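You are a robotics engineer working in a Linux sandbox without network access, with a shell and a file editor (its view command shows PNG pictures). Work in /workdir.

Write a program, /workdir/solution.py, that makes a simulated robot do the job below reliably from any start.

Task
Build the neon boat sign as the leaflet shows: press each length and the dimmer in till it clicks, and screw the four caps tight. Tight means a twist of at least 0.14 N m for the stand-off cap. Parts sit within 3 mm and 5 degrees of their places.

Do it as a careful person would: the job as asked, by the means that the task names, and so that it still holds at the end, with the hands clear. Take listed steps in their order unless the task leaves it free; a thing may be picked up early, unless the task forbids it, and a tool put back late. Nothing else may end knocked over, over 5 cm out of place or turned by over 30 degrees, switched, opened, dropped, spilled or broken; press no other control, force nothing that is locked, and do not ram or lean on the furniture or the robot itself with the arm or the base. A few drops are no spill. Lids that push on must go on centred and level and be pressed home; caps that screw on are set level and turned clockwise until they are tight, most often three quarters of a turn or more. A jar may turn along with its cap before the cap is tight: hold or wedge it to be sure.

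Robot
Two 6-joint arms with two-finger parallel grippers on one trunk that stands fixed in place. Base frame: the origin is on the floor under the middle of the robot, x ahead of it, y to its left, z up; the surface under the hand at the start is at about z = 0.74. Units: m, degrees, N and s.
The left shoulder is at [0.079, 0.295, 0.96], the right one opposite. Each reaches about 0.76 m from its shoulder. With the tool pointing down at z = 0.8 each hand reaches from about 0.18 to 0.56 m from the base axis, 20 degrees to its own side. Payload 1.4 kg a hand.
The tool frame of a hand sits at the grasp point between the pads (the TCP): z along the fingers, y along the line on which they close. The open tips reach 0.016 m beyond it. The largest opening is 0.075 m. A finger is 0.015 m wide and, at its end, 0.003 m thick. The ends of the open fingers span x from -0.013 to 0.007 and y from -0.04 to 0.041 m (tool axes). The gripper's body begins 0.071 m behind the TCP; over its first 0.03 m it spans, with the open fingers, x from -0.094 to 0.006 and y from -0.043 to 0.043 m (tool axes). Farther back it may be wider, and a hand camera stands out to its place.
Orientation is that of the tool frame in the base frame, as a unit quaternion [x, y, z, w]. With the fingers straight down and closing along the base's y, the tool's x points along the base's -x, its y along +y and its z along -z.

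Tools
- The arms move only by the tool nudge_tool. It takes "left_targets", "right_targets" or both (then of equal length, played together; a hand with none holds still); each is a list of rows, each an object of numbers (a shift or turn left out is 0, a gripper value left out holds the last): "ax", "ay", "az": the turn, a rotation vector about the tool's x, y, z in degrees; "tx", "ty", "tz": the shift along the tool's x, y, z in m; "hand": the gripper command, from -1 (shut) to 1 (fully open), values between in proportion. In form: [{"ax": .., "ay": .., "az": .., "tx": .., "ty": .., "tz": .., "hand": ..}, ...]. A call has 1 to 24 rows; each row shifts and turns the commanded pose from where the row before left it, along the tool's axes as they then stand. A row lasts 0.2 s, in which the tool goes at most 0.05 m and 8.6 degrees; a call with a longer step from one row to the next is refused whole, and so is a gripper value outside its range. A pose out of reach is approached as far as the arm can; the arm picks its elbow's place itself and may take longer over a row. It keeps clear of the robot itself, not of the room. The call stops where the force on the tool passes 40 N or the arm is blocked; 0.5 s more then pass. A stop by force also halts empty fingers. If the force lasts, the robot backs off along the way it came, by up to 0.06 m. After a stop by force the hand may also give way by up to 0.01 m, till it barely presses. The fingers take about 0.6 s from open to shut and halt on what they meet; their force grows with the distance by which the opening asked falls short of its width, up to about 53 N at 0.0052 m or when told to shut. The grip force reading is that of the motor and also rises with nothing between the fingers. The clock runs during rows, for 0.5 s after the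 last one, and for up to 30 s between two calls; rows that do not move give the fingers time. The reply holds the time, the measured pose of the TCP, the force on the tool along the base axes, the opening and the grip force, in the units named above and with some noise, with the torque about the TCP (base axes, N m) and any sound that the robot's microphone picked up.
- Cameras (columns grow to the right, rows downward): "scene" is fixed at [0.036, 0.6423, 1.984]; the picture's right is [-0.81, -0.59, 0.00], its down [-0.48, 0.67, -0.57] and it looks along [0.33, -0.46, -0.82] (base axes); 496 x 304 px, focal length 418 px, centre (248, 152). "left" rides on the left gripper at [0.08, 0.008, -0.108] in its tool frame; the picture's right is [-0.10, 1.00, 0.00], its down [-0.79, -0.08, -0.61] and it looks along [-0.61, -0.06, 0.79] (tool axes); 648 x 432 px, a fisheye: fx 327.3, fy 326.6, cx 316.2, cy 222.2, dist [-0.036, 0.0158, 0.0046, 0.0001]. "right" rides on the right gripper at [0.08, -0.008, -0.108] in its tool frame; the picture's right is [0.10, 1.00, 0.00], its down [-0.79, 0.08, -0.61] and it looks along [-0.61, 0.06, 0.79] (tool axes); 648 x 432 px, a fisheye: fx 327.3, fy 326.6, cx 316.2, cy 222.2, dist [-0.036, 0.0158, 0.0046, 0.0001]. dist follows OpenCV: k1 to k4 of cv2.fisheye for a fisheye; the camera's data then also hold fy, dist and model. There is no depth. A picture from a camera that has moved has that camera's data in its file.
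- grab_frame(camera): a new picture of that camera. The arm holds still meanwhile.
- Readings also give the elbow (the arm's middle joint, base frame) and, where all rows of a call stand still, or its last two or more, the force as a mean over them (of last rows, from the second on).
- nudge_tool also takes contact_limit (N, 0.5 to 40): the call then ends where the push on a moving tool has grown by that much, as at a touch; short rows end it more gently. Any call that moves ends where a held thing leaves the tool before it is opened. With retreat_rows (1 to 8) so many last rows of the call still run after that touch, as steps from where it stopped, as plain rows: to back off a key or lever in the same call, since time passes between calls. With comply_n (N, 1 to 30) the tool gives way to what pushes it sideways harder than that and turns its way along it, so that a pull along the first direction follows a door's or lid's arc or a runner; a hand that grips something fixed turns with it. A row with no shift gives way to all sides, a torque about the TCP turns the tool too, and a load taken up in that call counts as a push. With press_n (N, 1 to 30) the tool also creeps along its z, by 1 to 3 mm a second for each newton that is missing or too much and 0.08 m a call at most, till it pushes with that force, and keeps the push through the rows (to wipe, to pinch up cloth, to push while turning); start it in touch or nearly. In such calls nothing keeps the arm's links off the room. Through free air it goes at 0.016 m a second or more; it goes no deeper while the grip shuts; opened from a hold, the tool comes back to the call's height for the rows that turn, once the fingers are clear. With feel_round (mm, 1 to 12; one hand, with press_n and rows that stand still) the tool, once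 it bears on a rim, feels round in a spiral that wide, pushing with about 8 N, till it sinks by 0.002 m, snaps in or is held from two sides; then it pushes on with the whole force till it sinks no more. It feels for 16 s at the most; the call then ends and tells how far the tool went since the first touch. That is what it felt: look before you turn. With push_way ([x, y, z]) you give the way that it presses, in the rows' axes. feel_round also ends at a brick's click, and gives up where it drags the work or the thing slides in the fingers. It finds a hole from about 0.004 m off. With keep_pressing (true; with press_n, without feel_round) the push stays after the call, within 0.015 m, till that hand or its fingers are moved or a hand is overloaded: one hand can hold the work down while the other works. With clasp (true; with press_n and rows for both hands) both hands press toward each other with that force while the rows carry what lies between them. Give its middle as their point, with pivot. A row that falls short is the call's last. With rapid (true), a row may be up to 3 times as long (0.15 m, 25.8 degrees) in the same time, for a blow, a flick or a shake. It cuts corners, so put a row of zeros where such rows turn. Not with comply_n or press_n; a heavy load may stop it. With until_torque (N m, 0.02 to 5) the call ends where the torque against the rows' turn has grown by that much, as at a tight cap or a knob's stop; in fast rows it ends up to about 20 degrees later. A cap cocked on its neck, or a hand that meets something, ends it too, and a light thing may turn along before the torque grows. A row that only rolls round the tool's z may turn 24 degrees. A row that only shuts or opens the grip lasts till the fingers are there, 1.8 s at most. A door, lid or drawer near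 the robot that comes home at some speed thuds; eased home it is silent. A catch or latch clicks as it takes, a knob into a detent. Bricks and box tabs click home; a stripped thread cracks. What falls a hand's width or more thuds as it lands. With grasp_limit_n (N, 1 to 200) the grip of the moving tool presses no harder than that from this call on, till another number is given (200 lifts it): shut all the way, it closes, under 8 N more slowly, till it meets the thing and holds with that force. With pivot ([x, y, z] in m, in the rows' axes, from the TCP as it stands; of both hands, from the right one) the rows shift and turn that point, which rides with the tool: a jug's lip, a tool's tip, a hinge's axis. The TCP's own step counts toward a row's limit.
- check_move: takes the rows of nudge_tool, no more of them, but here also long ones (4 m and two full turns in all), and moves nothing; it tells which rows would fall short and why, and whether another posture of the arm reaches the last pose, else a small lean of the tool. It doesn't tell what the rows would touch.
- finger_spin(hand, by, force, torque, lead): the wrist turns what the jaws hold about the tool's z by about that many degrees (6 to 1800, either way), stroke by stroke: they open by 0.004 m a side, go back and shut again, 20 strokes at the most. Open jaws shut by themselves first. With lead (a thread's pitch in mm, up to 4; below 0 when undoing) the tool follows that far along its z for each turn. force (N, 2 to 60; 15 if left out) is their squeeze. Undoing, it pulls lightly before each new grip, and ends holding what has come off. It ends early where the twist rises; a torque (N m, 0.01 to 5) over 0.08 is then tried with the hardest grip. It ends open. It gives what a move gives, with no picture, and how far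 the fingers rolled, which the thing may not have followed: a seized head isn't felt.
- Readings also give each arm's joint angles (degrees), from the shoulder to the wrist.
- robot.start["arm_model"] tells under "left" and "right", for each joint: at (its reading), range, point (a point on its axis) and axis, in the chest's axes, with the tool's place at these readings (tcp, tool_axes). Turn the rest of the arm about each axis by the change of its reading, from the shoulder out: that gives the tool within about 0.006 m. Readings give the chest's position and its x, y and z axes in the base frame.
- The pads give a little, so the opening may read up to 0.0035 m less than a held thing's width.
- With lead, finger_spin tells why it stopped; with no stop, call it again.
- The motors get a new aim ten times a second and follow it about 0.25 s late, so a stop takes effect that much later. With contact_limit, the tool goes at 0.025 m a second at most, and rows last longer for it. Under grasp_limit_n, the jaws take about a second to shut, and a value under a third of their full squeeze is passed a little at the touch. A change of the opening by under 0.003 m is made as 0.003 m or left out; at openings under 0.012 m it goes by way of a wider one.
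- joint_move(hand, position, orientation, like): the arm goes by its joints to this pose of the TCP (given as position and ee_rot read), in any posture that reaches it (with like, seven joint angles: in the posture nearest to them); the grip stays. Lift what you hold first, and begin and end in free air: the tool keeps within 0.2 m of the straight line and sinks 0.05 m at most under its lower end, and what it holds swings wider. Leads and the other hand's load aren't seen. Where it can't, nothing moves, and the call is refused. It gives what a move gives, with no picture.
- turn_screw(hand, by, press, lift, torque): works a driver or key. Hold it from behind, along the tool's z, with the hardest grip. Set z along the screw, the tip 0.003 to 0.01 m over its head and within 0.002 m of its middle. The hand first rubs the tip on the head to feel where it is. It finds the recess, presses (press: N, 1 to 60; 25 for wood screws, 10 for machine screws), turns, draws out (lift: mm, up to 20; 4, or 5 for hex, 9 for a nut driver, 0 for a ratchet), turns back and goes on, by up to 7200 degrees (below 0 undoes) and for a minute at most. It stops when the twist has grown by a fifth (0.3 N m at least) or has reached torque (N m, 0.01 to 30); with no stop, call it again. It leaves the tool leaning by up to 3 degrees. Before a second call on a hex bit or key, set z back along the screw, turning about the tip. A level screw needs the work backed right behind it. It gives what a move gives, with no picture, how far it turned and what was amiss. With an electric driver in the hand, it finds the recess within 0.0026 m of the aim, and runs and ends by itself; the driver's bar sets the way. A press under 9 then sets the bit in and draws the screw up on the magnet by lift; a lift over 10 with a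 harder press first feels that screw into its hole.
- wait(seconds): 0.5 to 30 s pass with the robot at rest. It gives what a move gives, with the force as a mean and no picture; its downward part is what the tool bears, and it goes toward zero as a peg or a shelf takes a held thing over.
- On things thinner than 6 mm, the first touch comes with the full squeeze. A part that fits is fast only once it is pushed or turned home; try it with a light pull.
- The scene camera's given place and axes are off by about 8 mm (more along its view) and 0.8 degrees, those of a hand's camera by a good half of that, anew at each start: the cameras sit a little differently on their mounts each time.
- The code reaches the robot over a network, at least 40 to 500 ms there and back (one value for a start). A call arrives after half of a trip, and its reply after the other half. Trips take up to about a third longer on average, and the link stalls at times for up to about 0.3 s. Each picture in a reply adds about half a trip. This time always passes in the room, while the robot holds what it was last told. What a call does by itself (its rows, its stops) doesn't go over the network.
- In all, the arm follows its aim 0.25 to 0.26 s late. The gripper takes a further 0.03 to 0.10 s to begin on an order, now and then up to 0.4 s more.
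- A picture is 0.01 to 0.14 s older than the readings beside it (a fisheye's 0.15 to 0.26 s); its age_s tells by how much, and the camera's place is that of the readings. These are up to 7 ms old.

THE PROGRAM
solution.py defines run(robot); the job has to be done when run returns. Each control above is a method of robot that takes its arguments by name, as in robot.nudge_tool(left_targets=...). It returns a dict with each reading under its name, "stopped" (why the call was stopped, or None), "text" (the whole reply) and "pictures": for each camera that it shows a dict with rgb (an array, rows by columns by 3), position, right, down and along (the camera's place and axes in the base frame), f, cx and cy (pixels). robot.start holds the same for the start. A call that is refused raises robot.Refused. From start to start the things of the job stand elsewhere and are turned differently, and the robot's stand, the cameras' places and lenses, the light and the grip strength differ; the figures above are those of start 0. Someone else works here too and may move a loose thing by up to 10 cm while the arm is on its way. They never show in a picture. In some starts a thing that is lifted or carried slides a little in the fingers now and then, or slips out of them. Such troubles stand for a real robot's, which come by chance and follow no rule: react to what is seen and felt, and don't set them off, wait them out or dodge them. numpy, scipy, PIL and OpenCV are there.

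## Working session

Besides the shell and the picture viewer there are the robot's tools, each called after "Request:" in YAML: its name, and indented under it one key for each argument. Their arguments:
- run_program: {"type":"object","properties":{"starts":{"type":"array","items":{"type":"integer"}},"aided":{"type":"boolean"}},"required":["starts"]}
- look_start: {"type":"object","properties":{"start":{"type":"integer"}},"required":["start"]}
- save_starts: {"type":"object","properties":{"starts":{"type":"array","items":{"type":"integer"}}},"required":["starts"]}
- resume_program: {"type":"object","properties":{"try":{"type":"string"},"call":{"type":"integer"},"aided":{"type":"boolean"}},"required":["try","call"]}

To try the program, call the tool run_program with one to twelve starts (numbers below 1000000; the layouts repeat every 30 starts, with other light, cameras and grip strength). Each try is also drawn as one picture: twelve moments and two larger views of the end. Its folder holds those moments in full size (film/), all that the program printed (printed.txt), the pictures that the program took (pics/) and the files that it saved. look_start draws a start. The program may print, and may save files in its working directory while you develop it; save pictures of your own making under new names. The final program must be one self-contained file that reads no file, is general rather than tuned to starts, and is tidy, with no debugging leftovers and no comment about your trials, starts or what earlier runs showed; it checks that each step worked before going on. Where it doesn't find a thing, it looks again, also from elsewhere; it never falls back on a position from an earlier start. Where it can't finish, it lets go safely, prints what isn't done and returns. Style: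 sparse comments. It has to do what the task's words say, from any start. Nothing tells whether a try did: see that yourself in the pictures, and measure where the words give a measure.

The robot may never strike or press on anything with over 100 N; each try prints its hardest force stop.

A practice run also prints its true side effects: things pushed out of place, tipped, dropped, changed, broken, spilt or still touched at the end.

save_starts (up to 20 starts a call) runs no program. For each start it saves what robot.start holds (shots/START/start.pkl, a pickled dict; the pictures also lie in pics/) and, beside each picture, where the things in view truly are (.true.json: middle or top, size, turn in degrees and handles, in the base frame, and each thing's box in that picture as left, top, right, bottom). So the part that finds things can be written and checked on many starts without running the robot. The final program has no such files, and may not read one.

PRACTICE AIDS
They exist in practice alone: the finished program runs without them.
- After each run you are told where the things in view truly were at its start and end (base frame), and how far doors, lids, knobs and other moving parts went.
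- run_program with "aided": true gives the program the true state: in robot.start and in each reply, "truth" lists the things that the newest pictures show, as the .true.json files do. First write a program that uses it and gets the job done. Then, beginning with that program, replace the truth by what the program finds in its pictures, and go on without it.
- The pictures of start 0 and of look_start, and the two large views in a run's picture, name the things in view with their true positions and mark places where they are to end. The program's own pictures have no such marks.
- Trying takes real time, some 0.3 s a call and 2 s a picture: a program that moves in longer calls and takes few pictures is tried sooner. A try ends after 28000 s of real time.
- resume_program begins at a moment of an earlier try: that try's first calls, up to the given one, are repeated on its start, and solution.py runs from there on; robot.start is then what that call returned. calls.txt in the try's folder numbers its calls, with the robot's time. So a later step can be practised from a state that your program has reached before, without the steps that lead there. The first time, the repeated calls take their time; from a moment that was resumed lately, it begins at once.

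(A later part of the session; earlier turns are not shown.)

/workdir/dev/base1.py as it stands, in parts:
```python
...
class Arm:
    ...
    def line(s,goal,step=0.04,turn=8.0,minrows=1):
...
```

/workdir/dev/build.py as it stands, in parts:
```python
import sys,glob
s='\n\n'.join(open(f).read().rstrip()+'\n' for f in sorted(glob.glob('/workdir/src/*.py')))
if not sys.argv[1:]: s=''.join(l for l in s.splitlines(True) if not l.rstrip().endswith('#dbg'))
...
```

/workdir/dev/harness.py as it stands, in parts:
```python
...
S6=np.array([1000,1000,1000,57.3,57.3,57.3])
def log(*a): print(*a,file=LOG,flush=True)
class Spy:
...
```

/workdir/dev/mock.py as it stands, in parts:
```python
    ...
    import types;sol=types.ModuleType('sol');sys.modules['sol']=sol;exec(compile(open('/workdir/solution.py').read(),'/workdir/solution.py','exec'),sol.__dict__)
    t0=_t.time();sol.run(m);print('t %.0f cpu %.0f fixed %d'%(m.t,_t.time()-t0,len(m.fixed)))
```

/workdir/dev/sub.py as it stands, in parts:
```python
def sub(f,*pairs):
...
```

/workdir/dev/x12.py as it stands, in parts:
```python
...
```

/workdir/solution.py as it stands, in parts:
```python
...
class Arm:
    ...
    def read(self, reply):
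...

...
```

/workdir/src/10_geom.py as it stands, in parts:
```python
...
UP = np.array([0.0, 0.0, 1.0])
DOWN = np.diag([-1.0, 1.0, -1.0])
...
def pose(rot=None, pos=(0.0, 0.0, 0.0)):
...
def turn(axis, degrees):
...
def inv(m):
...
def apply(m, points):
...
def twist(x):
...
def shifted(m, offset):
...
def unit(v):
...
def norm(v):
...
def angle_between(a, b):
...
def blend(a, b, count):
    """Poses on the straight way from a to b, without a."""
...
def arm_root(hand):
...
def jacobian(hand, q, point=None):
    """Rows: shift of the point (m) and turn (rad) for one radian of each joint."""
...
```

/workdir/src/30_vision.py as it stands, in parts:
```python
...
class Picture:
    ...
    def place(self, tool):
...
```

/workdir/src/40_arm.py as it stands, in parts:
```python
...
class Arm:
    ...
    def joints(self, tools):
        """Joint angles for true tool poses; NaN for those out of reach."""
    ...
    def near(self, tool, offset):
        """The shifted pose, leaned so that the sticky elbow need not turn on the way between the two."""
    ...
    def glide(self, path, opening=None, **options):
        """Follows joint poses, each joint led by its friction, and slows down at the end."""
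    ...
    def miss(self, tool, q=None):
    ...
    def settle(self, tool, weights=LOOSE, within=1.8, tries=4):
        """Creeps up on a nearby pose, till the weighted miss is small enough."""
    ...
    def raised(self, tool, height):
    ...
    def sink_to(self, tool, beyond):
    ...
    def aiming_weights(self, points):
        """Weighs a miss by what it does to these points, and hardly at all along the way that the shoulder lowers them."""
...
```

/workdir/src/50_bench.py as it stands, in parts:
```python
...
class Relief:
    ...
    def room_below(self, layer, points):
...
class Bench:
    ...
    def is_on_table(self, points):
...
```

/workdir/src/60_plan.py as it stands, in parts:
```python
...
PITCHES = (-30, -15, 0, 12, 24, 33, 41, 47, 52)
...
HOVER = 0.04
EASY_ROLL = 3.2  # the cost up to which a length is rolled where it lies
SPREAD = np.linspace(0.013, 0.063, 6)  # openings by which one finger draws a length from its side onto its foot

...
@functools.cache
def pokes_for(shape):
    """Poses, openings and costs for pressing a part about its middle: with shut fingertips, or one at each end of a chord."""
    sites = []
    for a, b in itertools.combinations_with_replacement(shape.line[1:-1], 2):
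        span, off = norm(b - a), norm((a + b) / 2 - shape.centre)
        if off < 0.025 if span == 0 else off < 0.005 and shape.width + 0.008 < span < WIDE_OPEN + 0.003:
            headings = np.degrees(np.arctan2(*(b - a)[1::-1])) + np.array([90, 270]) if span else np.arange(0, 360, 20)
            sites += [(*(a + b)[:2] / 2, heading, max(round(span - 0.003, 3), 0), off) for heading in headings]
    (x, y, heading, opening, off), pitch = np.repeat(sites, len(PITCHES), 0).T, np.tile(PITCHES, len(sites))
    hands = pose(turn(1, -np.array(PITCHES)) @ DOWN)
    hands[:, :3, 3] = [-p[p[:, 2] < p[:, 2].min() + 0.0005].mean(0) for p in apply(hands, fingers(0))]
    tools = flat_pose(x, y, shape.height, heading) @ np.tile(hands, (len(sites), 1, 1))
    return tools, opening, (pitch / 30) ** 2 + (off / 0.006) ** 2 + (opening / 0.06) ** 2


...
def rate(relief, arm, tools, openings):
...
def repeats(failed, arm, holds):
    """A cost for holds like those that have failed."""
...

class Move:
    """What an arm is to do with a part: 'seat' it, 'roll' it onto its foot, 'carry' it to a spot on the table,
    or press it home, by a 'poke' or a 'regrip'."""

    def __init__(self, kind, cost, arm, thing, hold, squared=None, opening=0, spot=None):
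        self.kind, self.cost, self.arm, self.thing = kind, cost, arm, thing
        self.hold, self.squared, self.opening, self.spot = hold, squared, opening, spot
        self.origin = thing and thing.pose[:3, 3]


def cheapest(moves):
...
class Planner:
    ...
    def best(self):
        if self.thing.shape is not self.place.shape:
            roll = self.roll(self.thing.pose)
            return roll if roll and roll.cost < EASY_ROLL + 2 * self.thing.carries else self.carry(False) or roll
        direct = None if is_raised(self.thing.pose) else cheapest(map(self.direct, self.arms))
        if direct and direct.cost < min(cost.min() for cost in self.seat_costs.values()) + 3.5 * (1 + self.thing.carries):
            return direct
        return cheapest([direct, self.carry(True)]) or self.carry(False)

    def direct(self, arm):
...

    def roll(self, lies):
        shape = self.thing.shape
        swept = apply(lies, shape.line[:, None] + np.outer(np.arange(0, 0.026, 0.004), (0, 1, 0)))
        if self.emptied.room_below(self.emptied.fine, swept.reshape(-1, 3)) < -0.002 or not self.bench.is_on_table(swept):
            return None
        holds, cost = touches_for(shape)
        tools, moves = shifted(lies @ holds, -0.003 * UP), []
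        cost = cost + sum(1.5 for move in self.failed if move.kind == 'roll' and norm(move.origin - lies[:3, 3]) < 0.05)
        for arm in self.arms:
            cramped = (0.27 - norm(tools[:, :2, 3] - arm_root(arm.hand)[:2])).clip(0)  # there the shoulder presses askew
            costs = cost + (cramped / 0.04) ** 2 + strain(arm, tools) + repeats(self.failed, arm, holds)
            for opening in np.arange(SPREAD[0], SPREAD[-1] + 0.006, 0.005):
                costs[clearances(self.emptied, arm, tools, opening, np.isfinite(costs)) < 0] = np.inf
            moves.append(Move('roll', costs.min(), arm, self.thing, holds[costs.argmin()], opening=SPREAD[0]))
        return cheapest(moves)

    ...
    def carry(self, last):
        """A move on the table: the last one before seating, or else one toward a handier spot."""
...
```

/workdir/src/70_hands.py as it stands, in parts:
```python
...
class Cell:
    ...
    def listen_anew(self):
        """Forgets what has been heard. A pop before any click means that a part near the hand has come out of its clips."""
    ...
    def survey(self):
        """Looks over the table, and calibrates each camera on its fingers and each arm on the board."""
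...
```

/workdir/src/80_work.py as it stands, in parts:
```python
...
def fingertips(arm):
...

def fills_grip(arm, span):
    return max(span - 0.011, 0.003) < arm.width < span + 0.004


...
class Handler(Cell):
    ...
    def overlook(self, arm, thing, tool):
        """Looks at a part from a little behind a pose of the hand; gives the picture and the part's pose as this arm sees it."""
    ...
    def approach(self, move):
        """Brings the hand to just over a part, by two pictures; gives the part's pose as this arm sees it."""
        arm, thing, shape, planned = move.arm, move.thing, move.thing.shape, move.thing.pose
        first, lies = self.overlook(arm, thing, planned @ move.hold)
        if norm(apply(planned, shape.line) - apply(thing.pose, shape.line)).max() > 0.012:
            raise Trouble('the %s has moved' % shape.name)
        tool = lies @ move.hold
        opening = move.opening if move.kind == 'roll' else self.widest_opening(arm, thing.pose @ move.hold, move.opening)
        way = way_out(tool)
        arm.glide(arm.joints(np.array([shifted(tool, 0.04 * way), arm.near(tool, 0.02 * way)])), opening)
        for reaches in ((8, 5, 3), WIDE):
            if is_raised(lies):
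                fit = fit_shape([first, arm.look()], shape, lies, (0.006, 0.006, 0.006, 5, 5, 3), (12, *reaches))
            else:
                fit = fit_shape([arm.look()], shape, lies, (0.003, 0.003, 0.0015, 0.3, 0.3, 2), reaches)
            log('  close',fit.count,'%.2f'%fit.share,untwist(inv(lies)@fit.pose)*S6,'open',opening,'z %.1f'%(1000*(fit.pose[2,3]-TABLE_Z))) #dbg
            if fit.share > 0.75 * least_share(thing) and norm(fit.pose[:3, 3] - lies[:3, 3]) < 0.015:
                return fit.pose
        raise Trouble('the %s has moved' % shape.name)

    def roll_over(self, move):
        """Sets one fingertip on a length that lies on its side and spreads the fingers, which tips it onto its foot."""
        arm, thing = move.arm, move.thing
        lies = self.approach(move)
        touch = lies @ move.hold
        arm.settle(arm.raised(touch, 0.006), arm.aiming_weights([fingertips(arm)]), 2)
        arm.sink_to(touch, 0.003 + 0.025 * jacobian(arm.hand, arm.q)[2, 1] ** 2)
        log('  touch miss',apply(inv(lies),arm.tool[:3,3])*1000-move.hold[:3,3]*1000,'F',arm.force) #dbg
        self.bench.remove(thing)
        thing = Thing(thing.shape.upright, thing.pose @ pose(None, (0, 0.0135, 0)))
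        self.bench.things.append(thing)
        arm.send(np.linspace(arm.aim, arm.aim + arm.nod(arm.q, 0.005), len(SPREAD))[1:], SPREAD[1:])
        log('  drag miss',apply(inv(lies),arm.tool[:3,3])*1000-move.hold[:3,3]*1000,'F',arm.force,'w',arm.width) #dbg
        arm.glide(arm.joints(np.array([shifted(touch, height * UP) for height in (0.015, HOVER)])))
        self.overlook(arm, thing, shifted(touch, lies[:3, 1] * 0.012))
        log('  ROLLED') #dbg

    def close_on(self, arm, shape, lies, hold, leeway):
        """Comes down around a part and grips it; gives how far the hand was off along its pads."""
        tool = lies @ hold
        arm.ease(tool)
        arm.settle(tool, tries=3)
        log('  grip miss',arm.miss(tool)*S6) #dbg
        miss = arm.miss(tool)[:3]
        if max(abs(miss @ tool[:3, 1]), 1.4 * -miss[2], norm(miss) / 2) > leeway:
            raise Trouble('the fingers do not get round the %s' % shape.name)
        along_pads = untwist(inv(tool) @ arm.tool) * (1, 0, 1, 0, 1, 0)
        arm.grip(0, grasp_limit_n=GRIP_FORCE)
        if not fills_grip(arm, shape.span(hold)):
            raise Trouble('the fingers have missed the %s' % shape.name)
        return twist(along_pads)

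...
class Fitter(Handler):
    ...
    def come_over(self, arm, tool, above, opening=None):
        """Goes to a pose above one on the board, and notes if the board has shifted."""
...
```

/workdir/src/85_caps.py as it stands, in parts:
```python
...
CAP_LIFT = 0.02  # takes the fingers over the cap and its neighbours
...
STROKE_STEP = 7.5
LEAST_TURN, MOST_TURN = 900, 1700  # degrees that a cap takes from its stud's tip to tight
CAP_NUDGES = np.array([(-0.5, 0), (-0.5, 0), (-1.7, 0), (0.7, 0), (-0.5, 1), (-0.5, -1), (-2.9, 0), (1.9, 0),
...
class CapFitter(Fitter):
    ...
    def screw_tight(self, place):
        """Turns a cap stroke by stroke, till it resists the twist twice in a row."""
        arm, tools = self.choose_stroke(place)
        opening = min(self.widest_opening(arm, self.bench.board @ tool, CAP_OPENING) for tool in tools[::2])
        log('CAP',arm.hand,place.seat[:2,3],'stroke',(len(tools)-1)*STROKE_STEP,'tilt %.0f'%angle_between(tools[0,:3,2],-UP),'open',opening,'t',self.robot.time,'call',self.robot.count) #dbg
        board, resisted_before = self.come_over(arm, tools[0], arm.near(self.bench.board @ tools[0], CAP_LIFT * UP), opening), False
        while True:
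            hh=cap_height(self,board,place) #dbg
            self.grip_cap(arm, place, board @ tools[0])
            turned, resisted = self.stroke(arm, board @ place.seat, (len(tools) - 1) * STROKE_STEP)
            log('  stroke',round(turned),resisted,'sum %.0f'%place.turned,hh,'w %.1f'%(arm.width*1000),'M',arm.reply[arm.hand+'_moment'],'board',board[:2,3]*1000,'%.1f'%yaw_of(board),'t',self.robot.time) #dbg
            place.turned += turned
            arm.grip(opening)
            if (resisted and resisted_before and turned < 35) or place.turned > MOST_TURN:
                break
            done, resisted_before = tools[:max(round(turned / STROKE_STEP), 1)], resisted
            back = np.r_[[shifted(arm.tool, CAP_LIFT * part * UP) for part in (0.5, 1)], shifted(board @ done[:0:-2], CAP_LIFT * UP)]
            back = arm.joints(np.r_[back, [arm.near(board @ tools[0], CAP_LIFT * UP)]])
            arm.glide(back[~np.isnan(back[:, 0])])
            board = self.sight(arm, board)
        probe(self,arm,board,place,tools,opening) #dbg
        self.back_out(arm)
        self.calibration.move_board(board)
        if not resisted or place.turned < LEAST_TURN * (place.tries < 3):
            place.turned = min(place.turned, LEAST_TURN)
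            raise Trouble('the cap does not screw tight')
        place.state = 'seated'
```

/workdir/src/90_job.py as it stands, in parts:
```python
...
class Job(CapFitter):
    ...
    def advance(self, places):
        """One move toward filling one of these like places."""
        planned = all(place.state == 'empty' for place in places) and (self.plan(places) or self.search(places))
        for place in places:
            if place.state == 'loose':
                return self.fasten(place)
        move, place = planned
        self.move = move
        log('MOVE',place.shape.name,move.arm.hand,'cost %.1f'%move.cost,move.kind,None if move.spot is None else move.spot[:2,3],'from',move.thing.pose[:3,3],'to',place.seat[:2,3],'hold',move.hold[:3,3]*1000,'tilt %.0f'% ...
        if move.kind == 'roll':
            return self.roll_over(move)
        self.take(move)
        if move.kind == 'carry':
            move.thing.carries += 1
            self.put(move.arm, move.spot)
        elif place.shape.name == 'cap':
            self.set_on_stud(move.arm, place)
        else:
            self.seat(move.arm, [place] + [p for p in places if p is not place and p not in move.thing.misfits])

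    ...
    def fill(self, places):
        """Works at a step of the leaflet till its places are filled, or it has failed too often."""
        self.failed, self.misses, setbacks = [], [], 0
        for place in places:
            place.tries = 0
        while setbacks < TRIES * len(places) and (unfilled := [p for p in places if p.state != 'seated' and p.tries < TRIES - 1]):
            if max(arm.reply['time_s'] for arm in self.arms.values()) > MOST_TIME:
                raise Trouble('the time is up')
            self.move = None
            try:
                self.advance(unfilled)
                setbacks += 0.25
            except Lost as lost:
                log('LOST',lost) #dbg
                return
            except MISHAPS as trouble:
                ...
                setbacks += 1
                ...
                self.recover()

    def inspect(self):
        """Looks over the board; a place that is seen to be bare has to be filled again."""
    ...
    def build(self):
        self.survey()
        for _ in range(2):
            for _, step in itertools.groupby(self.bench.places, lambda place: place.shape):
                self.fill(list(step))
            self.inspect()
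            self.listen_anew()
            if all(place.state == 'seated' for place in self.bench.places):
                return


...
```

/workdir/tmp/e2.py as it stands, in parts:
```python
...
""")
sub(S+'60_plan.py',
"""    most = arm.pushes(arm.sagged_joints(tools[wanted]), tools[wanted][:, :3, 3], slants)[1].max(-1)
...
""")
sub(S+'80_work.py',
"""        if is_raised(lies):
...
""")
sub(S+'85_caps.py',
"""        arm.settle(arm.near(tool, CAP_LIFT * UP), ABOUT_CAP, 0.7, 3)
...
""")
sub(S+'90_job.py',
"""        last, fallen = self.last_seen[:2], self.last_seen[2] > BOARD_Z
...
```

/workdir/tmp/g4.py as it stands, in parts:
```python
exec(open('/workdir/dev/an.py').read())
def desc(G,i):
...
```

```bash
cd /workdir; cat > tmp/e3.py <<'E'
import sys;sys.path.insert(0,'/workdir/dev')
from sub import sub
S='/workdir/src/'
sub(S+'60_plan.py',
"def pokes_for(shape):","def pokes_for(shape, pitches=PITCHES):",
"np.repeat(sites, len(PITCHES), 0).T, np.tile(PITCHES, len(sites))","np.repeat(sites, len(pitches), 0).T, np.tile(pitches, len(sites))",
"hands = pose(turn(1, -np.array(PITCHES)) @ DOWN)","hands = pose(turn(1, -np.array(pitches)) @ DOWN)",
"""'carry' it to a spot on the table,
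    or press""","""'carry' it to a spot on the table,
    'draw' it nearer, or press""",
"""            return roll if roll and roll.cost < EASY_ROLL + 2 * self.thing.carries else self.carry(False) or roll
""","""            if roll and roll.cost < EASY_ROLL + 2 * self.thing.carries:
                return roll
            return cheapest([self.carry(False) or roll, self.draw()])
""",
"""        return cheapest([direct, self.carry(True)]) or self.carry(False)
""","""        return cheapest([direct, self.carry(True)]) or cheapest([self.carry(False), self.draw()])
""",
"""    def roll(self, lies):
        shape = self.thing.shape
        swept = apply(lies, shape.line[:, None] + np.outer(np.arange(0, 0.026, 0.004), (0, 1, 0)))
        if self.emptied.room_below(self.emptied.fine, swept.reshape(-1, 3)) < -0.002 or not self.bench.is_on_table(swept):
            return None
""","""    def has_room(self, lies, way):
        swept = apply(lies, self.thing.shape.line)[:, None] + np.outer(np.arange(0, 0.026, 0.004), way)
        return self.emptied.room_below(self.emptied.fine, swept.reshape(-1, 3)) > -0.002 and self.bench.is_on_table(swept)

    def draw(self):
        \"\"\"For a part at the end of an arm's reach: a pull at its top with the shut fingertips.\"\"\"
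        lies = self.thing.pose
        arm = min(self.arms, key=lambda arm: norm(homeward(arm, lies)))
        if len(self.thing.shape.line) == 1 or norm(homeward(arm, lies)) < 0.6 or not self.has_room(lies, unit(homeward(arm, lies))):
            return None
        holds, openings, cost = pokes_for(self.thing.shape, (33, 41, 47, 52, 55, 57))
        holds, cost = holds[openings == 0], cost[openings == 0] + LAST_RESORT
        cost += rate(self.relief, arm, shifted(lies @ holds, 0.002 * UP), 0) + repeats(self.failed, arm, holds)
        return Move('draw', cost.min(), arm, self.thing, holds[cost.argmin()])

    def roll(self, lies):
        shape = self.thing.shape
        if not self.has_room(lies, lies[:3, 1]):
            return None
""",
"""class Move:""","""def homeward(arm, frame):
    return (arm_root(arm.hand) - frame[:3, 3]) * (1, 1, 0)


class Move:""",
"""SPREAD = np""","""LAST_RESORT = 20
SPREAD = np""")
sub(S+'80_work.py',
"""        opening = move.opening if move.kind == 'roll' else self.widest_opening""","""        opening = move.opening if move.squared is None else self.widest_opening""",
"""        arm.settle(arm.raised(touch, 0.006), arm.aiming_weights([fingertips(arm)]), 2)
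        arm.sink_to(touch, 0.003 + 0.025 * jacobian(arm.hand, arm.q)[2, 1] ** 2)
""","""        bear_on(arm, touch)
""",
"""def fills_grip(arm, span):""","""def bear_on(arm, touch):
    \"\"\"Sets the fingertips on a part with a light push; gives how far below it they are aimed.\"\"\"
    arm.settle(arm.raised(touch, 0.006), arm.aiming_weights([fingertips(arm)]), 2)
    depth = 0.003 + 0.025 * jacobian(arm.hand, arm.q)[2, 1] ** 2
    arm.sink_to(touch, depth)
    return depth


def fills_grip(arm, span):""",
"""    def close_on(self""","""    def draw_nearer(self, move):
        \"\"\"Pulls at a part's top, which makes it slide or tumble toward the arm.\"\"\"
        arm, thing = move.arm, move.thing
        touch = self.approach(move) @ move.hold
        depth, way = bear_on(arm, touch), unit(homeward(arm, touch))
        log('  touch miss',arm.miss(touch)*S6,'F',arm.force) #dbg
        tips = pose(None, fingertips(arm))
        end = shifted(tips @ twist(np.r_[0, 0, 0, 0.12 * np.cross(way, UP)]) @ inv(tips) @ arm.tool, 0.028 * way)
        thing.pose, thing.foot_known = shifted(thing.pose, 0.012 * way), False
        arm.glide(arm.joints(shifted(blend(arm.tool, end, 10), -depth * UP)))
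        log('  draw miss',arm.miss(end)*S6,'F',arm.force) #dbg
        arm.glide(arm.joints(np.array([shifted(end, height * UP) for height in (0.015, HOVER)])))
        self.overlook(arm, thing, shifted(touch, 0.012 * way))

    def close_on(self""")
sub(S+'85_caps.py',
"LEAST_TURN, MOST_TURN = 900, 1700  #","LEAST_TURN, USUAL_TURN, MOST_TURN = 900, 1040, 1700  #",
"""till it resists the twist twice in a row.""","""till it resists the twist again and again.""",
"board, resisted_before = self.come_over(arm, tools[0], arm.near(self.bench.board @ tools[0], CAP_LIFT * UP), opening), False",
"board, stops = self.come_over(arm, tools[0], arm.near(self.bench.board @ tools[0], CAP_LIFT * UP), opening), 0",
"""            if (resisted and resisted_before and turned < 35) or place.turned > MOST_TURN:
                break
            done, resisted_before = tools[:max(round(turned / STROKE_STEP), 1)], resisted
""","""            stops = resisted * (1 + stops * (turned < 35))
            if stops >= (2 if place.turned > USUAL_TURN else 4) or place.turned > MOST_TURN:
                break
            done = tools[:max(round(turned / STROKE_STEP), 1)]
""")
sub(S+'90_job.py',
"""            return self.roll_over(move)
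""","""            return self.roll_over(move)
        if move.kind == 'draw':
            return self.draw_nearer(move)
""",
"""        for _ in range(2):
            for _, step in itertools.groupby(self.bench.places, lambda place: place.shape):
                self.fill(list(step))
            self.inspect()
            self.listen_anew()
            if all(place.state == 'seated' for place in self.bench.places):
                return
""","""        steps = [list(step) for _, step in itertools.groupby(self.bench.places, lambda place: place.shape)]
        for step in steps[:-1] + steps:
            self.fill(step)
        self.inspect()
        for step in steps:
            self.fill(step)
""",
"""        self.failed, self.misses, setbacks = [], [], 0
""","""        self.failed, self.misses, setbacks = [], [], 0
        self.listen_anew()
""")
E
python3 tmp/e3.py; python3 dev/build.py dev/harness.py dev/x12.py; cat >> tmp/g4.py <<'E'
    for m in (pl.best(),pl.draw()): print('   ',m and (m.kind,round(m.cost,1),m.hold[:3,3]*1000,round(angle_between(m.hold[:3,2],-UP)),m.arm.joints(th.pose@m.hold).round(0)))
E
python3 tmp/g4.py | cut -c1-150; (OMP_NUM_THREADS=1 /usr/bin/time -v python3 -m cProfile -o tmp/prof8 dev/mock.py 8 2>&1 | grep -v "^\s" ; ) & OMP_NUM_THREADS=1 /usr/bin/time -f "%M KB" python3 dev/mock.py 26 1; wait
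```

```text
2458 lines
17 deck line [0.71 0.18] left 307 6 [('site -26 op 53 pitch 47 skew -49 roll -6 c 14.4', '15.5', array([-10.,  79., -53.,  20.,  14., -20.])), ('site 
17 deck line [0.71 0.18] right 0 0 []
    ('carry', np.float64(19.3), array([-22.29,  -6.46,  20.08]), 47, array([-10.,  79., -53.,  20.,  14., -20.]))
    ('draw', np.float64(22.6), array([ 1.27, -7.23, 27.59]), 47, array([ -9.,  74., -44.,  15.,  -5.,   6.]))
22 pennant [0.74 0.15] left 5 0 []
22 pennant [0.74 0.15] right 0 0 []
    ('draw', np.float64(25.3), array([ 6.72, -8.17, 26.42]), 55, array([-13.,  84., -59.,  14.,   1.,  -1.]))
    ('draw', np.float64(25.3), array([ 6.72, -8.17, 26.42]), 55, array([-13.,  84., -59.,  14.,   1.,  -1.]))
26 long gleam [0.71 0.26] left 502 183 [('site 8 op 40 pitch 50 skew -40 roll -13 c 11.7', '12.1', array([ -8.,  76., -46.,  20.,  31., -46.])), ('sit
26 long gleam [0.71 0.26] right 0 0 []
    ('carry', np.float64(16.3), array([ 4.22,  7.32, 20.78]), 51, array([ -8.,  76., -46.,  20.,  31., -46.]))
    ('draw', np.float64(22.5), array([-1.27,  7.23, 30.59]), 47, array([ -5.,  72., -42.,  15.,   6.,  -6.]))
28 mast [0.22 0.31] left 1192 301 [('site 52 op 33 pitch 30 skew 30 roll -12 c 7.9', '9.4', array([-7., 37., 41., 43., 19., 56.])), ('site 22 op 33 pi
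28 mast [0.22 0.31] right 24 0 []
    ('carry', np.float64(26.7), array([21.7 , -3.2 , 21.19]), 19, array([ 20.,  29.,  43.,  40.,   1., -38.]))
    None
8 mast [ 0.22 -0.06] left 2076 514 [('site -58 op 24 pitch 0 skew -0 roll -12 c 2.6', '6.1', array([-64.,  68., -40.,  69.,  -9.,  18.])), ('site -36 
8 mast [ 0.22 -0.06] right 691 0 []
    ('carry', np.float64(13.1), array([-57.45,  -2.64,  19.83]), 12, array([-64.,  68., -40.,  69.,  -9.,  18.]))
    None
bash: line 525: /usr/bin/time: No such file or directorybash: /usr/bin/time: No such file or directory
```

```bash
cd /workdir; sed -i "s/print('t %.0f cpu %.0f fixed %d'%(m.t,_t.time()-t0,len(m.fixed)))/print('t %.0f cpu %.0f fixed %d MB %d'%(m.t,_t.time()-t0,len(m.fixed),__import__('resource').getrusage(0).ru_maxrss\/1000))/" dev/mock.py; cat > tmp/prof.py <<'E'
import cProfile,pstats,sys
sys.argv=['mock.py',sys.argv[1]]
g={'__name__':'__main__'}
p=cProfile.Profile();p.enable();exec(compile(open('/workdir/dev/mock.py').read(),'mock','exec'),g);p.disable()
pstats.Stats(p).sort_stats('cumulative').print_stats('solution.py',48)
E
(OMP_NUM_THREADS=1 python3 tmp/prof.py 8 > tmp/prof.txt 2>&1 &  OMP_NUM_THREADS=1 python3 dev/mock.py 26 1; wait); sed 's/\/workdir\/solution.py://' tmp/prof.txt | cut -c1-100; grep -h "TROUBLE\|LOST" tmp/m8/log.txt tmp/m26/log.txt | cut -c1-150
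```

```text
  [moved] deck line 487.79999999998864
  [slips out] deck line 564.7999999999932
  [moved] jib 1016.600000000056
  [slips out] horizon 1317.2000000000974
unt)
                                                                       ~~~~^^^^^
  File "/workdir/solution.py", line 2374, in run
    job.build()
    ~~~~~~~~~^^
  File "/workdir/solution.py", line 2365, in build
    self.fill(step)
    ~~~~~~~~~^^^^^^
  File "/workdir/solution.py", line 2336, in fill
    self.advance(unfilled)
    ~~~~~~~~~~~~^^^^^^^^^^
  File "/workdir/solution.py", line 2446, in advance
    if job.robot.time>2700 or open('log.txt').read().count('TROUBLE')>30: raise Enough
                                                                          ^^^^^^^^^^^^
sol.Enough

t 1710 cpu 146 fixed 9 MB 457
Not done: cap, cap
t 2492 cpu 255 fixed 15 MB 448
         51754989 function calls (51730622 primitive calls) in 256.414 seconds

   Ordered by: cumulative time
   List reduced from 2777 to 321 due to restriction <'solution.py'>
   List reduced from 321 to 48 due to restriction <48>

   ncalls  tottime  percall  cumtime  percall filename:lineno(function)
        1    0.000    0.000  255.391  255.391 2427(run)
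        1    0.000    0.000  255.271  255.271 2456(run)
        1    0.000    0.000  255.270  255.270 2371(run)
        1    0.000    0.000  255.114  255.114 2361(build)
       41    0.002    0.000  230.199    5.615 2325(fill)
       72    0.005    0.000  228.078    3.168 2445(advance)
       72    0.003    0.000  227.389    3.158 2279(advance)
     1377    0.049    0.000   59.083    0.043 2394(call)
       33    0.001    0.000   53.872    1.632 2270(fasten)
      655    1.682    0.003   53.374    0.081 1121(__init__)
        3    0.008    0.003   53.144   17.715 2253(search)
     1536    1.832    0.001   51.431    0.033 466(__init__)
      951    0.316    0.000   48.584    0.051 869(send)
       15    0.001    0.000   43.013    2.868 2054(seat)
      117    0.008    0.000   42.931    0.367 1977(sight)
      149    0.149    0.001   42.387    0.284 1637(view)
      144    0.002    0.000   41.861    0.291 2243(plan)
      256    0.010    0.000   39.667    0.155 1626(travel)
    13328    0.253    0.000   36.677    0.003 497(shape_edges)
       30    0.004    0.000   32.491    1.083 2079(press_again)
      119    0.043    0.000   32.457    0.273 1193(note)
      140    0.016    0.000   30.051    0.215 570(fit_board)
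     8338    0.433    0.000   27.803    0.003 579(measure)
       50    0.002    0.000   26.271    0.525 1989(come_over)
    16514   24.566    0.001   25.923    0.002 402(mask)
      286    0.101    0.000   25.527    0.089 1602(route)
       37    0.020    0.001   24.744    0.669 1474(__init__)
       45    0.003    0.000   23.565    0.524 2023(press)
      144    0.012    0.000   23.532    0.163 1005(push)
        1    0.003    0.003   22.591   22.591 2452(survey)
        1    0.000    0.000   22.587   22.587 1657(survey)
      119    0.696    0.006   22.579    0.190 724(find_parts)
     1394    0.014    0.000   22.516    0.016 506(fit_shape)
      385    0.009    0.000   20.855    0.054 2405(look)
      385    0.013    0.000   20.845    0.054 1021(look)
      458    0.050    0.000   20.670    0.045 921(glide)
       25    0.002    0.000   19.410    0.776 1879(take)
6424/3669    0.176    0.000   19.039    0.005 1147(clearance)
     1331    0.160    0.000   18.394    0.014 1380(clearances)
       91    0.073    0.001   18.036    0.198 1395(rate_seats)
       74    0.002    0.000   17.989    0.243 1480(seating)
      655    1.227    0.002   17.366    0.027 1225(clutter)
   303537    9.527    0.000   16.916    0.000 1139(cells)
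    12445    1.298    0.000   16.857    0.001 1105(fixtures)
       37    0.005    0.000   16.699    0.451 1814(approach)
       98    0.006    0.000   15.380    0.157 1892(check_hold)
      834    0.016    0.000   15.155    0.018 1894(attempt)
     6542    0.021    0.000   15.109    0.002 507(<lambda>)


TROUBLE the wave does not click 
TROUBLE the deck line does not click 
TROUBLE the deck line does not click 
TROUBLE the pennant does not click 
TROUBLE the pennant does not click 
TROUBLE the mainsail does not click 
TROUBLE the horizon rests on another side than expected 
TROUBLE the horizon does not lie where it was seen 
TROUBLE the horizon does not click 
TROUBLE the horizon does not click 
TROUBLE the sun does not click 
TROUBLE the long gleam does not click 
TROUBLE the long gleam does not click 
TROUBLE the short gleam rests on another side than expected 
TROUBLE the short gleam rests on another side than expected 
TROUBLE the short gleam does not lie where it was seen 
TROUBLE the short gleam rests on another side than expected 
TROUBLE the short gleam rests on another side than expected 
TROUBLE the short gleam does not click 
TROUBLE the gull does not click 
TROUBLE the gull does not click 
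TROUBLE the short gleam does not click 
TROUBLE the short gleam does not click 
TROUBLE the fingers have missed the cap 
LOST no cap can be found within reach
LOST no cap can be found within reach
TROUBLE the wave does not click 
TROUBLE the wave does not click 
TROUBLE the hull does not click 
TROUBLE the deck line rests on another side than expected 
TROUBLE the deck line rests on another side than expected 
TROUBLE the deck line rests on another side than expected 
TROUBLE the deck line rests on another side than expected 
TROUBLE the deck line does not lie where it was seen 
TROUBLE the deck line does not lie where it was seen 
TROUBLE the deck line has slipped out 
TROUBLE the mast does not click 
TROUBLE the mast does not click 
TROUBLE the pennant does not lie where it was seen 
TROUBLE the pennant does not click 
TROUBLE the pennant does not click 
TROUBLE the pennant does not click 
TROUBLE the pennant does not click 
TROUBLE the pennant does not click 
TROUBLE the pennant does not click 
TROUBLE the jib does not lie where it was seen 
TROUBLE the jib does not click 
TROUBLE the jib does not click 
TROUBLE the mainsail does not click 
TROUBLE the horizon has slipped out 
TROUBLE the horizon does not click 
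TROUBLE the horizon does not click 
TROUBLE the sun does not click 
TROUBLE the long gleam rests on another side than expected 
TROUBLE the long gleam does not click 
TROUBLE the long gleam does not click 
TROUBLE the short gleam rests on another side than expected 
    if job.robot.time>2700 or open('log.txt').read().count('TROUBLE')>30: raise Enough
```

```bash
cd /workdir; grep -n "push \|PRESSED\|  off" tmp/m8/log.txt | head -24 | cut -c1-200; grep -n "\.rgb\|\.hsv\|\.masks" src/*.py | cut -c1-170
```

```text
19:  off [ 1.19  1.19  1.19  1.19 -2.43 -2.42 -2.43 -2.42  4.34  3.61  4.16  3.79] F [0. 0. 0.] []
20:    push 23 cost 0.1 slant [0. 0.] F [-0.43 -0.39  2.07] lead [ 0.    4.01  2.76 -1.13 -4.07 -0.02] moved [-0.37  0.56 -0.07] w 11.7 []
21:    push 32 cost 0.2 slant [0. 0.] F [-0.59 -0.52  2.8 ] lead [ 0.    5.57  3.84 -1.56 -5.53 -0.02] moved [ 0.13 -0.22  0.  ] w 11.7 []
22:    push 38 cost 0.3 slant [0.   0.05] F [-0.34 -0.36  1.71] lead [ 0.32  6.52  4.33 -2.96 -4.71  0.14] moved [-0.02  0.03  0.01] w 11.7 []
23:  PRESSED wave False short 0.0
26:  off [ 1.19  1.19  1.19  1.19 -2.43 -2.42 -2.43 -2.42  4.34  3.61  4.16  3.79] F [-0.34 -0.36  1.71] []
31:    push 23 cost 0.2 slant [0. 0.] F [-0.11 -0.08  0.52] lead [ 0.    4.    2.43 -5.42  1.21 -0.32] moved [-0.21  0.72 -0.42] w 0.0 []
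32:    push 32 cost 0.3 slant [-0.05  0.  ] F [0. 0. 0.] lead [ 0.14  5.73  3.78 -5.56  2.67 -0.11] moved [ -7.02  -2.98 -16.32] w 0.0 []
33:    push 38 cost 0.4 slant [-0.05  0.  ] F [-0.06 -0.05  0.71] lead [ 0.17  6.81  4.17 -6.65  3.01 -0.28] moved [-0.25  0.02 -0.57] w 0.0 []
34:    push 42 cost 0.5 slant [-0.05  0.  ] F [-0.11 -0.1   1.28] lead [ 0.19  7.42  4.53 -7.26  3.31 -0.31] moved [ 0.02 -0.03  0.  ] w 0.0 []
35:  PRESSED wave False
40:    push 23 cost 0.2 slant [0. 0.] F [ 0.21 -0.41  0.84] lead [0.   8.31 4.69 5.42 3.45 0.23] moved [-1.81  0.3  -3.1 ] w 0.0 []
42:    push 32 cost 0.3 slant [ 0.   -0.05] F [-0.12  0.27  1.85] lead [-0.26 11.39  6.19  5.45  3.83  0.29] moved [0.62 0.3  0.01] w 0.0 ['snap']
43:  PRESSED wave True
58:  off [ 1.88  1.87  1.87  1.87 -1.52 -1.38 -1.49 -1.42  2.31  3.86  2.7   3.47] F [0. 0. 0.] []
59:    push 23 cost 0.1 slant [0.05 0.  ] F [-0.37 -0.45  1.75] lead [-0.22  5.41  3.25  0.45 -0.1   0.02] moved [-0.97  0.22 -0.76] w 11.7 []
60:    push 32 cost 0.5 slant [0.1 0. ] F [-0.41 -0.5   1.97] lead [-0.62  7.39  4.21 -0.96 -1.35 -0.32] moved [ 0.14 -0.11  0.01] w 11.7 []
61:    push 38 cost 0.6 slant [0.1  0.05] F [-0.36 -0.44  1.7 ] lead [-0.42  8.58  4.55 -3.4  -0.28 -0.8 ] moved [ 0.05 -0.05  0.01] w 11.7 []
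62:  PRESSED wave False short 0.0
65:  off [ 2.25  2.24  2.25  2.24 -1.75 -1.67 -1.73 -1.69  1.55  3.23  1.97  2.81] F [-0.36 -0.44  1.7 ] []
70:    push 23 cost 0.3 slant [0. 0.] F [-0.25  0.33  1.16] lead [ 0.    6.27  3.03 -6.29 -1.2  -0.24] moved [-0.67 -0.51 -0.44] w 0.0 []
72:    push 32 cost 0.4 slant [0.   0.05] F [-0.21  0.27  1.3 ] lead [ 0.26  8.89  4.54 -6.84 -0.93 -0.14] moved [ 0.13  0.11 -0.01] w 0.0 ['snap']
73:  PRESSED wave True
96:  off [-1.18 -1.19 -1.14 -1.14 -1.03 -0.8  -0.98 -0.86  3.22  1.65  2.95  2.15] F [0. 0. 0.] []
src/30_vision.py:33:        self.dist, self.opening, self.masks = shot['dist'], opening, {}
src/30_vision.py:34:        self.rgb = cv2.GaussianBlur(shot['rgb'].astype(np.float32), (0, 0), 0.7) * gain.astype(np.float32)
src/30_vision.py:35:        self.hsv = cv2.cvtColor(self.rgb, cv2.COLOR_RGB2HSV)
src/30_vision.py:41:        clear = np.zeros(self.rgb.shape[:2], np.uint8)
src/30_vision.py:61:        hue, saturation, value = np.moveaxis(self.hsv, -1, 0)
src/30_vision.py:64:        if (colour, shade) not in self.masks:
src/30_vision.py:67:            self.masks[colour, shade] = np.float32(tinted * np.maximum(value >= dim, shade * (value >= 0.56 * dim)))
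src/30_vision.py:68:        return self.masks[colour, shade]
src/30_vision.py:98:    rgb, member, free = sample(picture.rgb, at), sample(inside, at), sample(clear, at)
src/30_vision.py:108:    grey, free = sample(picture.rgb, at).min(-1), sample(clear, at)
src/30_vision.py:181:        return picture.mask('table') + picture.mask('floor') * (picture.hsv[..., 2] > 80)
src/30_vision.py:271:    light = cv2.morphologyEx(sample(picture.hsv[..., 2], at), cv2.MORPH_TOPHAT, disc(5))
src/30_vision.py:292:    dark = ((picture.hsv[..., 2] < 85) & (picture.mask('table') + picture.mask('floor') == 0)).astype(np.float32)
src/30_vision.py:363:    light = np.median(sample(picture.rgb.sum(-1), profiles(picture, to_camera, edge, across, 3)[0]), 0)
```

```bash
cd /workdir; cat > tmp/mem2.py <<'E'
s=open('/workdir/tmp/mem.py').read().split("job=sol.Job")[0];exec(s)
import tracemalloc;tracemalloc.start()
def wrap(cls,name):
    f=getattr(cls,name)
    def g(*a,**k):
        tracemalloc.reset_peak();c0=tracemalloc.get_traced_memory()[0];r=f(*a,**k);c,p=tracemalloc.get_traced_memory();print(name,c0//10**6,p//10**6,c//10**6,end=' | ');return r
    setattr(cls,name,g)
for n in('find_mount','add_board_view'): wrap(sol.Cell,n)
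wrap(sol.Bench,'note')
job=sol.Job(sol.Spy(m));job.survey();rss('survey')
E
OMP_NUM_THREADS=1 python3 tmp/mem2.py
```

```text
import 85 85
mock 137 125
find_mount 52 90 66 | add_board_view 66 75 68 | add_board_view 68 75 69 | add_board_view 69 76 70 | add_board_view 78 86 80 | add_board_view 78 86 80 | add_board_view 78 86 80 | add_board_view 78 86 80 | add_board_view 78 86 80 | add_board_view 78 86 80 | find_mount 117 155 131 | add_board_view 131 138 132 | add_board_view 132 139 133 | add_board_view 133 140 134 | add_board_view 142 150 144 | add_board_view 142 150 144 | add_board_view 142 150 144 | add_board_view 142 150 144 | add_board_view 142 150 144 | add_board_view 142 150 144 | note 144 198 161 | note 143 170 156 | note 140 166 153 | note 138 167 154 | note 135 162 148 | note 131 161 147 | note 127 157 142 | note 125 152 138 | note 123 150 136 | note 120 152 138 | note 117 144 131 | note 114 143 129 | survey 318 286
```

```bash
cd /workdir; ls; wc -l src/*.py; ls runs | tail -5; cat dev/x13.py; cat dev/x12.py
```

```text
__pycache__
dev
pics
runs
shots
solution.py
src
start0
tmp
   176 src/10_geom.py
   164 src/20_shapes.py
   442 src/30_vision.py
   294 src/40_arm.py
   175 src/50_bench.py
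   312 src/60_plan.py
   151 src/70_hands.py
   377 src/80_work.py
   113 src/85_caps.py
   167 src/90_job.py
  2371 total
028_start11
028_start16
028_start17
028_start22
028_start4
class Enough(Exception): pass
KEYS={}
for _s in range(40):
    _d=pickle.load(open('/workdir/shots/%d/start.pkl'%_s,'rb'));KEYS[(*np.round(_d['left_position'],4),*np.round(_d['right_position'],4))]=_s
# r=roll only, n=normal, p=no in-grip press, g=regrip first, c=cap at stud rank (few strokes)
PLAN={1:'r4 r3 n6 c0',10:'r9 r10 n6 n11',12:'r7 r4 n1 c3',20:'r2 r3 p6 c0',28:'r4 r9 p5 c1',0:'r4 r10 p8 c3',26:'r7 r2 g6 p12',18:'r3 r10 n5 p1',16:'r9 r7 n8 c3',22:'r4 r2 n6 p11'}
_adv=Job.advance
def advance(job,places):
    if job.robot.time>job.limit or open('log.txt').read().count('TROUBLE')>10: raise Enough
    if job.mode=='r' and all(t.shape is t.shape.upright for t in job.bench.things if t.shape.upright is places[0].shape): raise Lost('rolled')
    checkpoint(job,'c%d'%job.robot.count)
    _adv(job,places)
Job.advance=advance
_press=Job.press
def press(job,arm,middle):
    if job.mode in 'pg' and job.held: return
    _press(job,arm,middle)
Job.press=press
_pp=plan_press
def plan_press(bench,arms,place,failed):
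    return _pp(bench,arms,place,failed+[Move('poke',0,None,None,None)]*4*(MODE[0]=='g'))
MODE=['']
@guarded
def run(robot):
    global MOST_TURN,LEAST_TURN
    k=np.r_[robot.start['left_position'],robot.start['right_position']];s=KEYS[min(KEYS,key=lambda a:norm(k-a))];log('start',s)
    robot=Spy(robot);job=Job(robot);job.survey();checkpoint(job,'survey');job.limit=420
    log('THINGS',[(t.shape.name,t.pose[:2,3].round(3).tolist()) for t in job.bench.things])
    G=groups(job);studs=sorted(G[-1],key=lambda p:min(norm((job.bench.board@p.seat)[:2,3]-arm_root(h)[:2]) for h in SIDE))
    MOST_TURN=330
    _st=Job.screw_tight
    def screw(job,place):
        try: _st(job,place)
        except Trouble as t:
            if 'screw tight' not in str(t): raise
            place.state='seated'
    Job.screw_tight=screw
    try:
        for item in PLAN[s].split():
            job.mode,i=item[0],int(item[1:]);MODE[0]=job.mode
            job.fill(studs[i:i+1] if job.mode=='c' else G[i] if i!=11 else sorted(G[i],key=lambda p:-(job.bench.board@p.seat)[0,3])[:1])
    except Enough: pass
    log('END',robot.time)
_adv=Job.advance
class Enough(Exception): pass
def advance(job,places):
    if job.robot.time>2700 or open('log.txt').read().count('TROUBLE')>30: raise Enough
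    if places[0].shape is not getattr(job,'ck_shape',None) or len(places)!=job.ck_n: checkpoint(job,'c%d'%job.robot.count)
    job.ck_shape,job.ck_n=places[0].shape,len(places)
    _adv(job,places)
Job.advance=advance
_survey=Job.survey
def survey(job):
    _survey(job);log('THINGS',[(t.shape.name,t.pose[:2,3].round(3).tolist()) for t in job.bench.things],'board',job.bench.board[:2,3],'%.0f'%yaw_of(job.bench.board))
Job.survey=survey
_run=run
@guarded
def run(robot):
    log('key',round(robot.start['left_position'][0],4));spy=Spy(robot);_run(spy);log('END',spy.time,spy.count)
```

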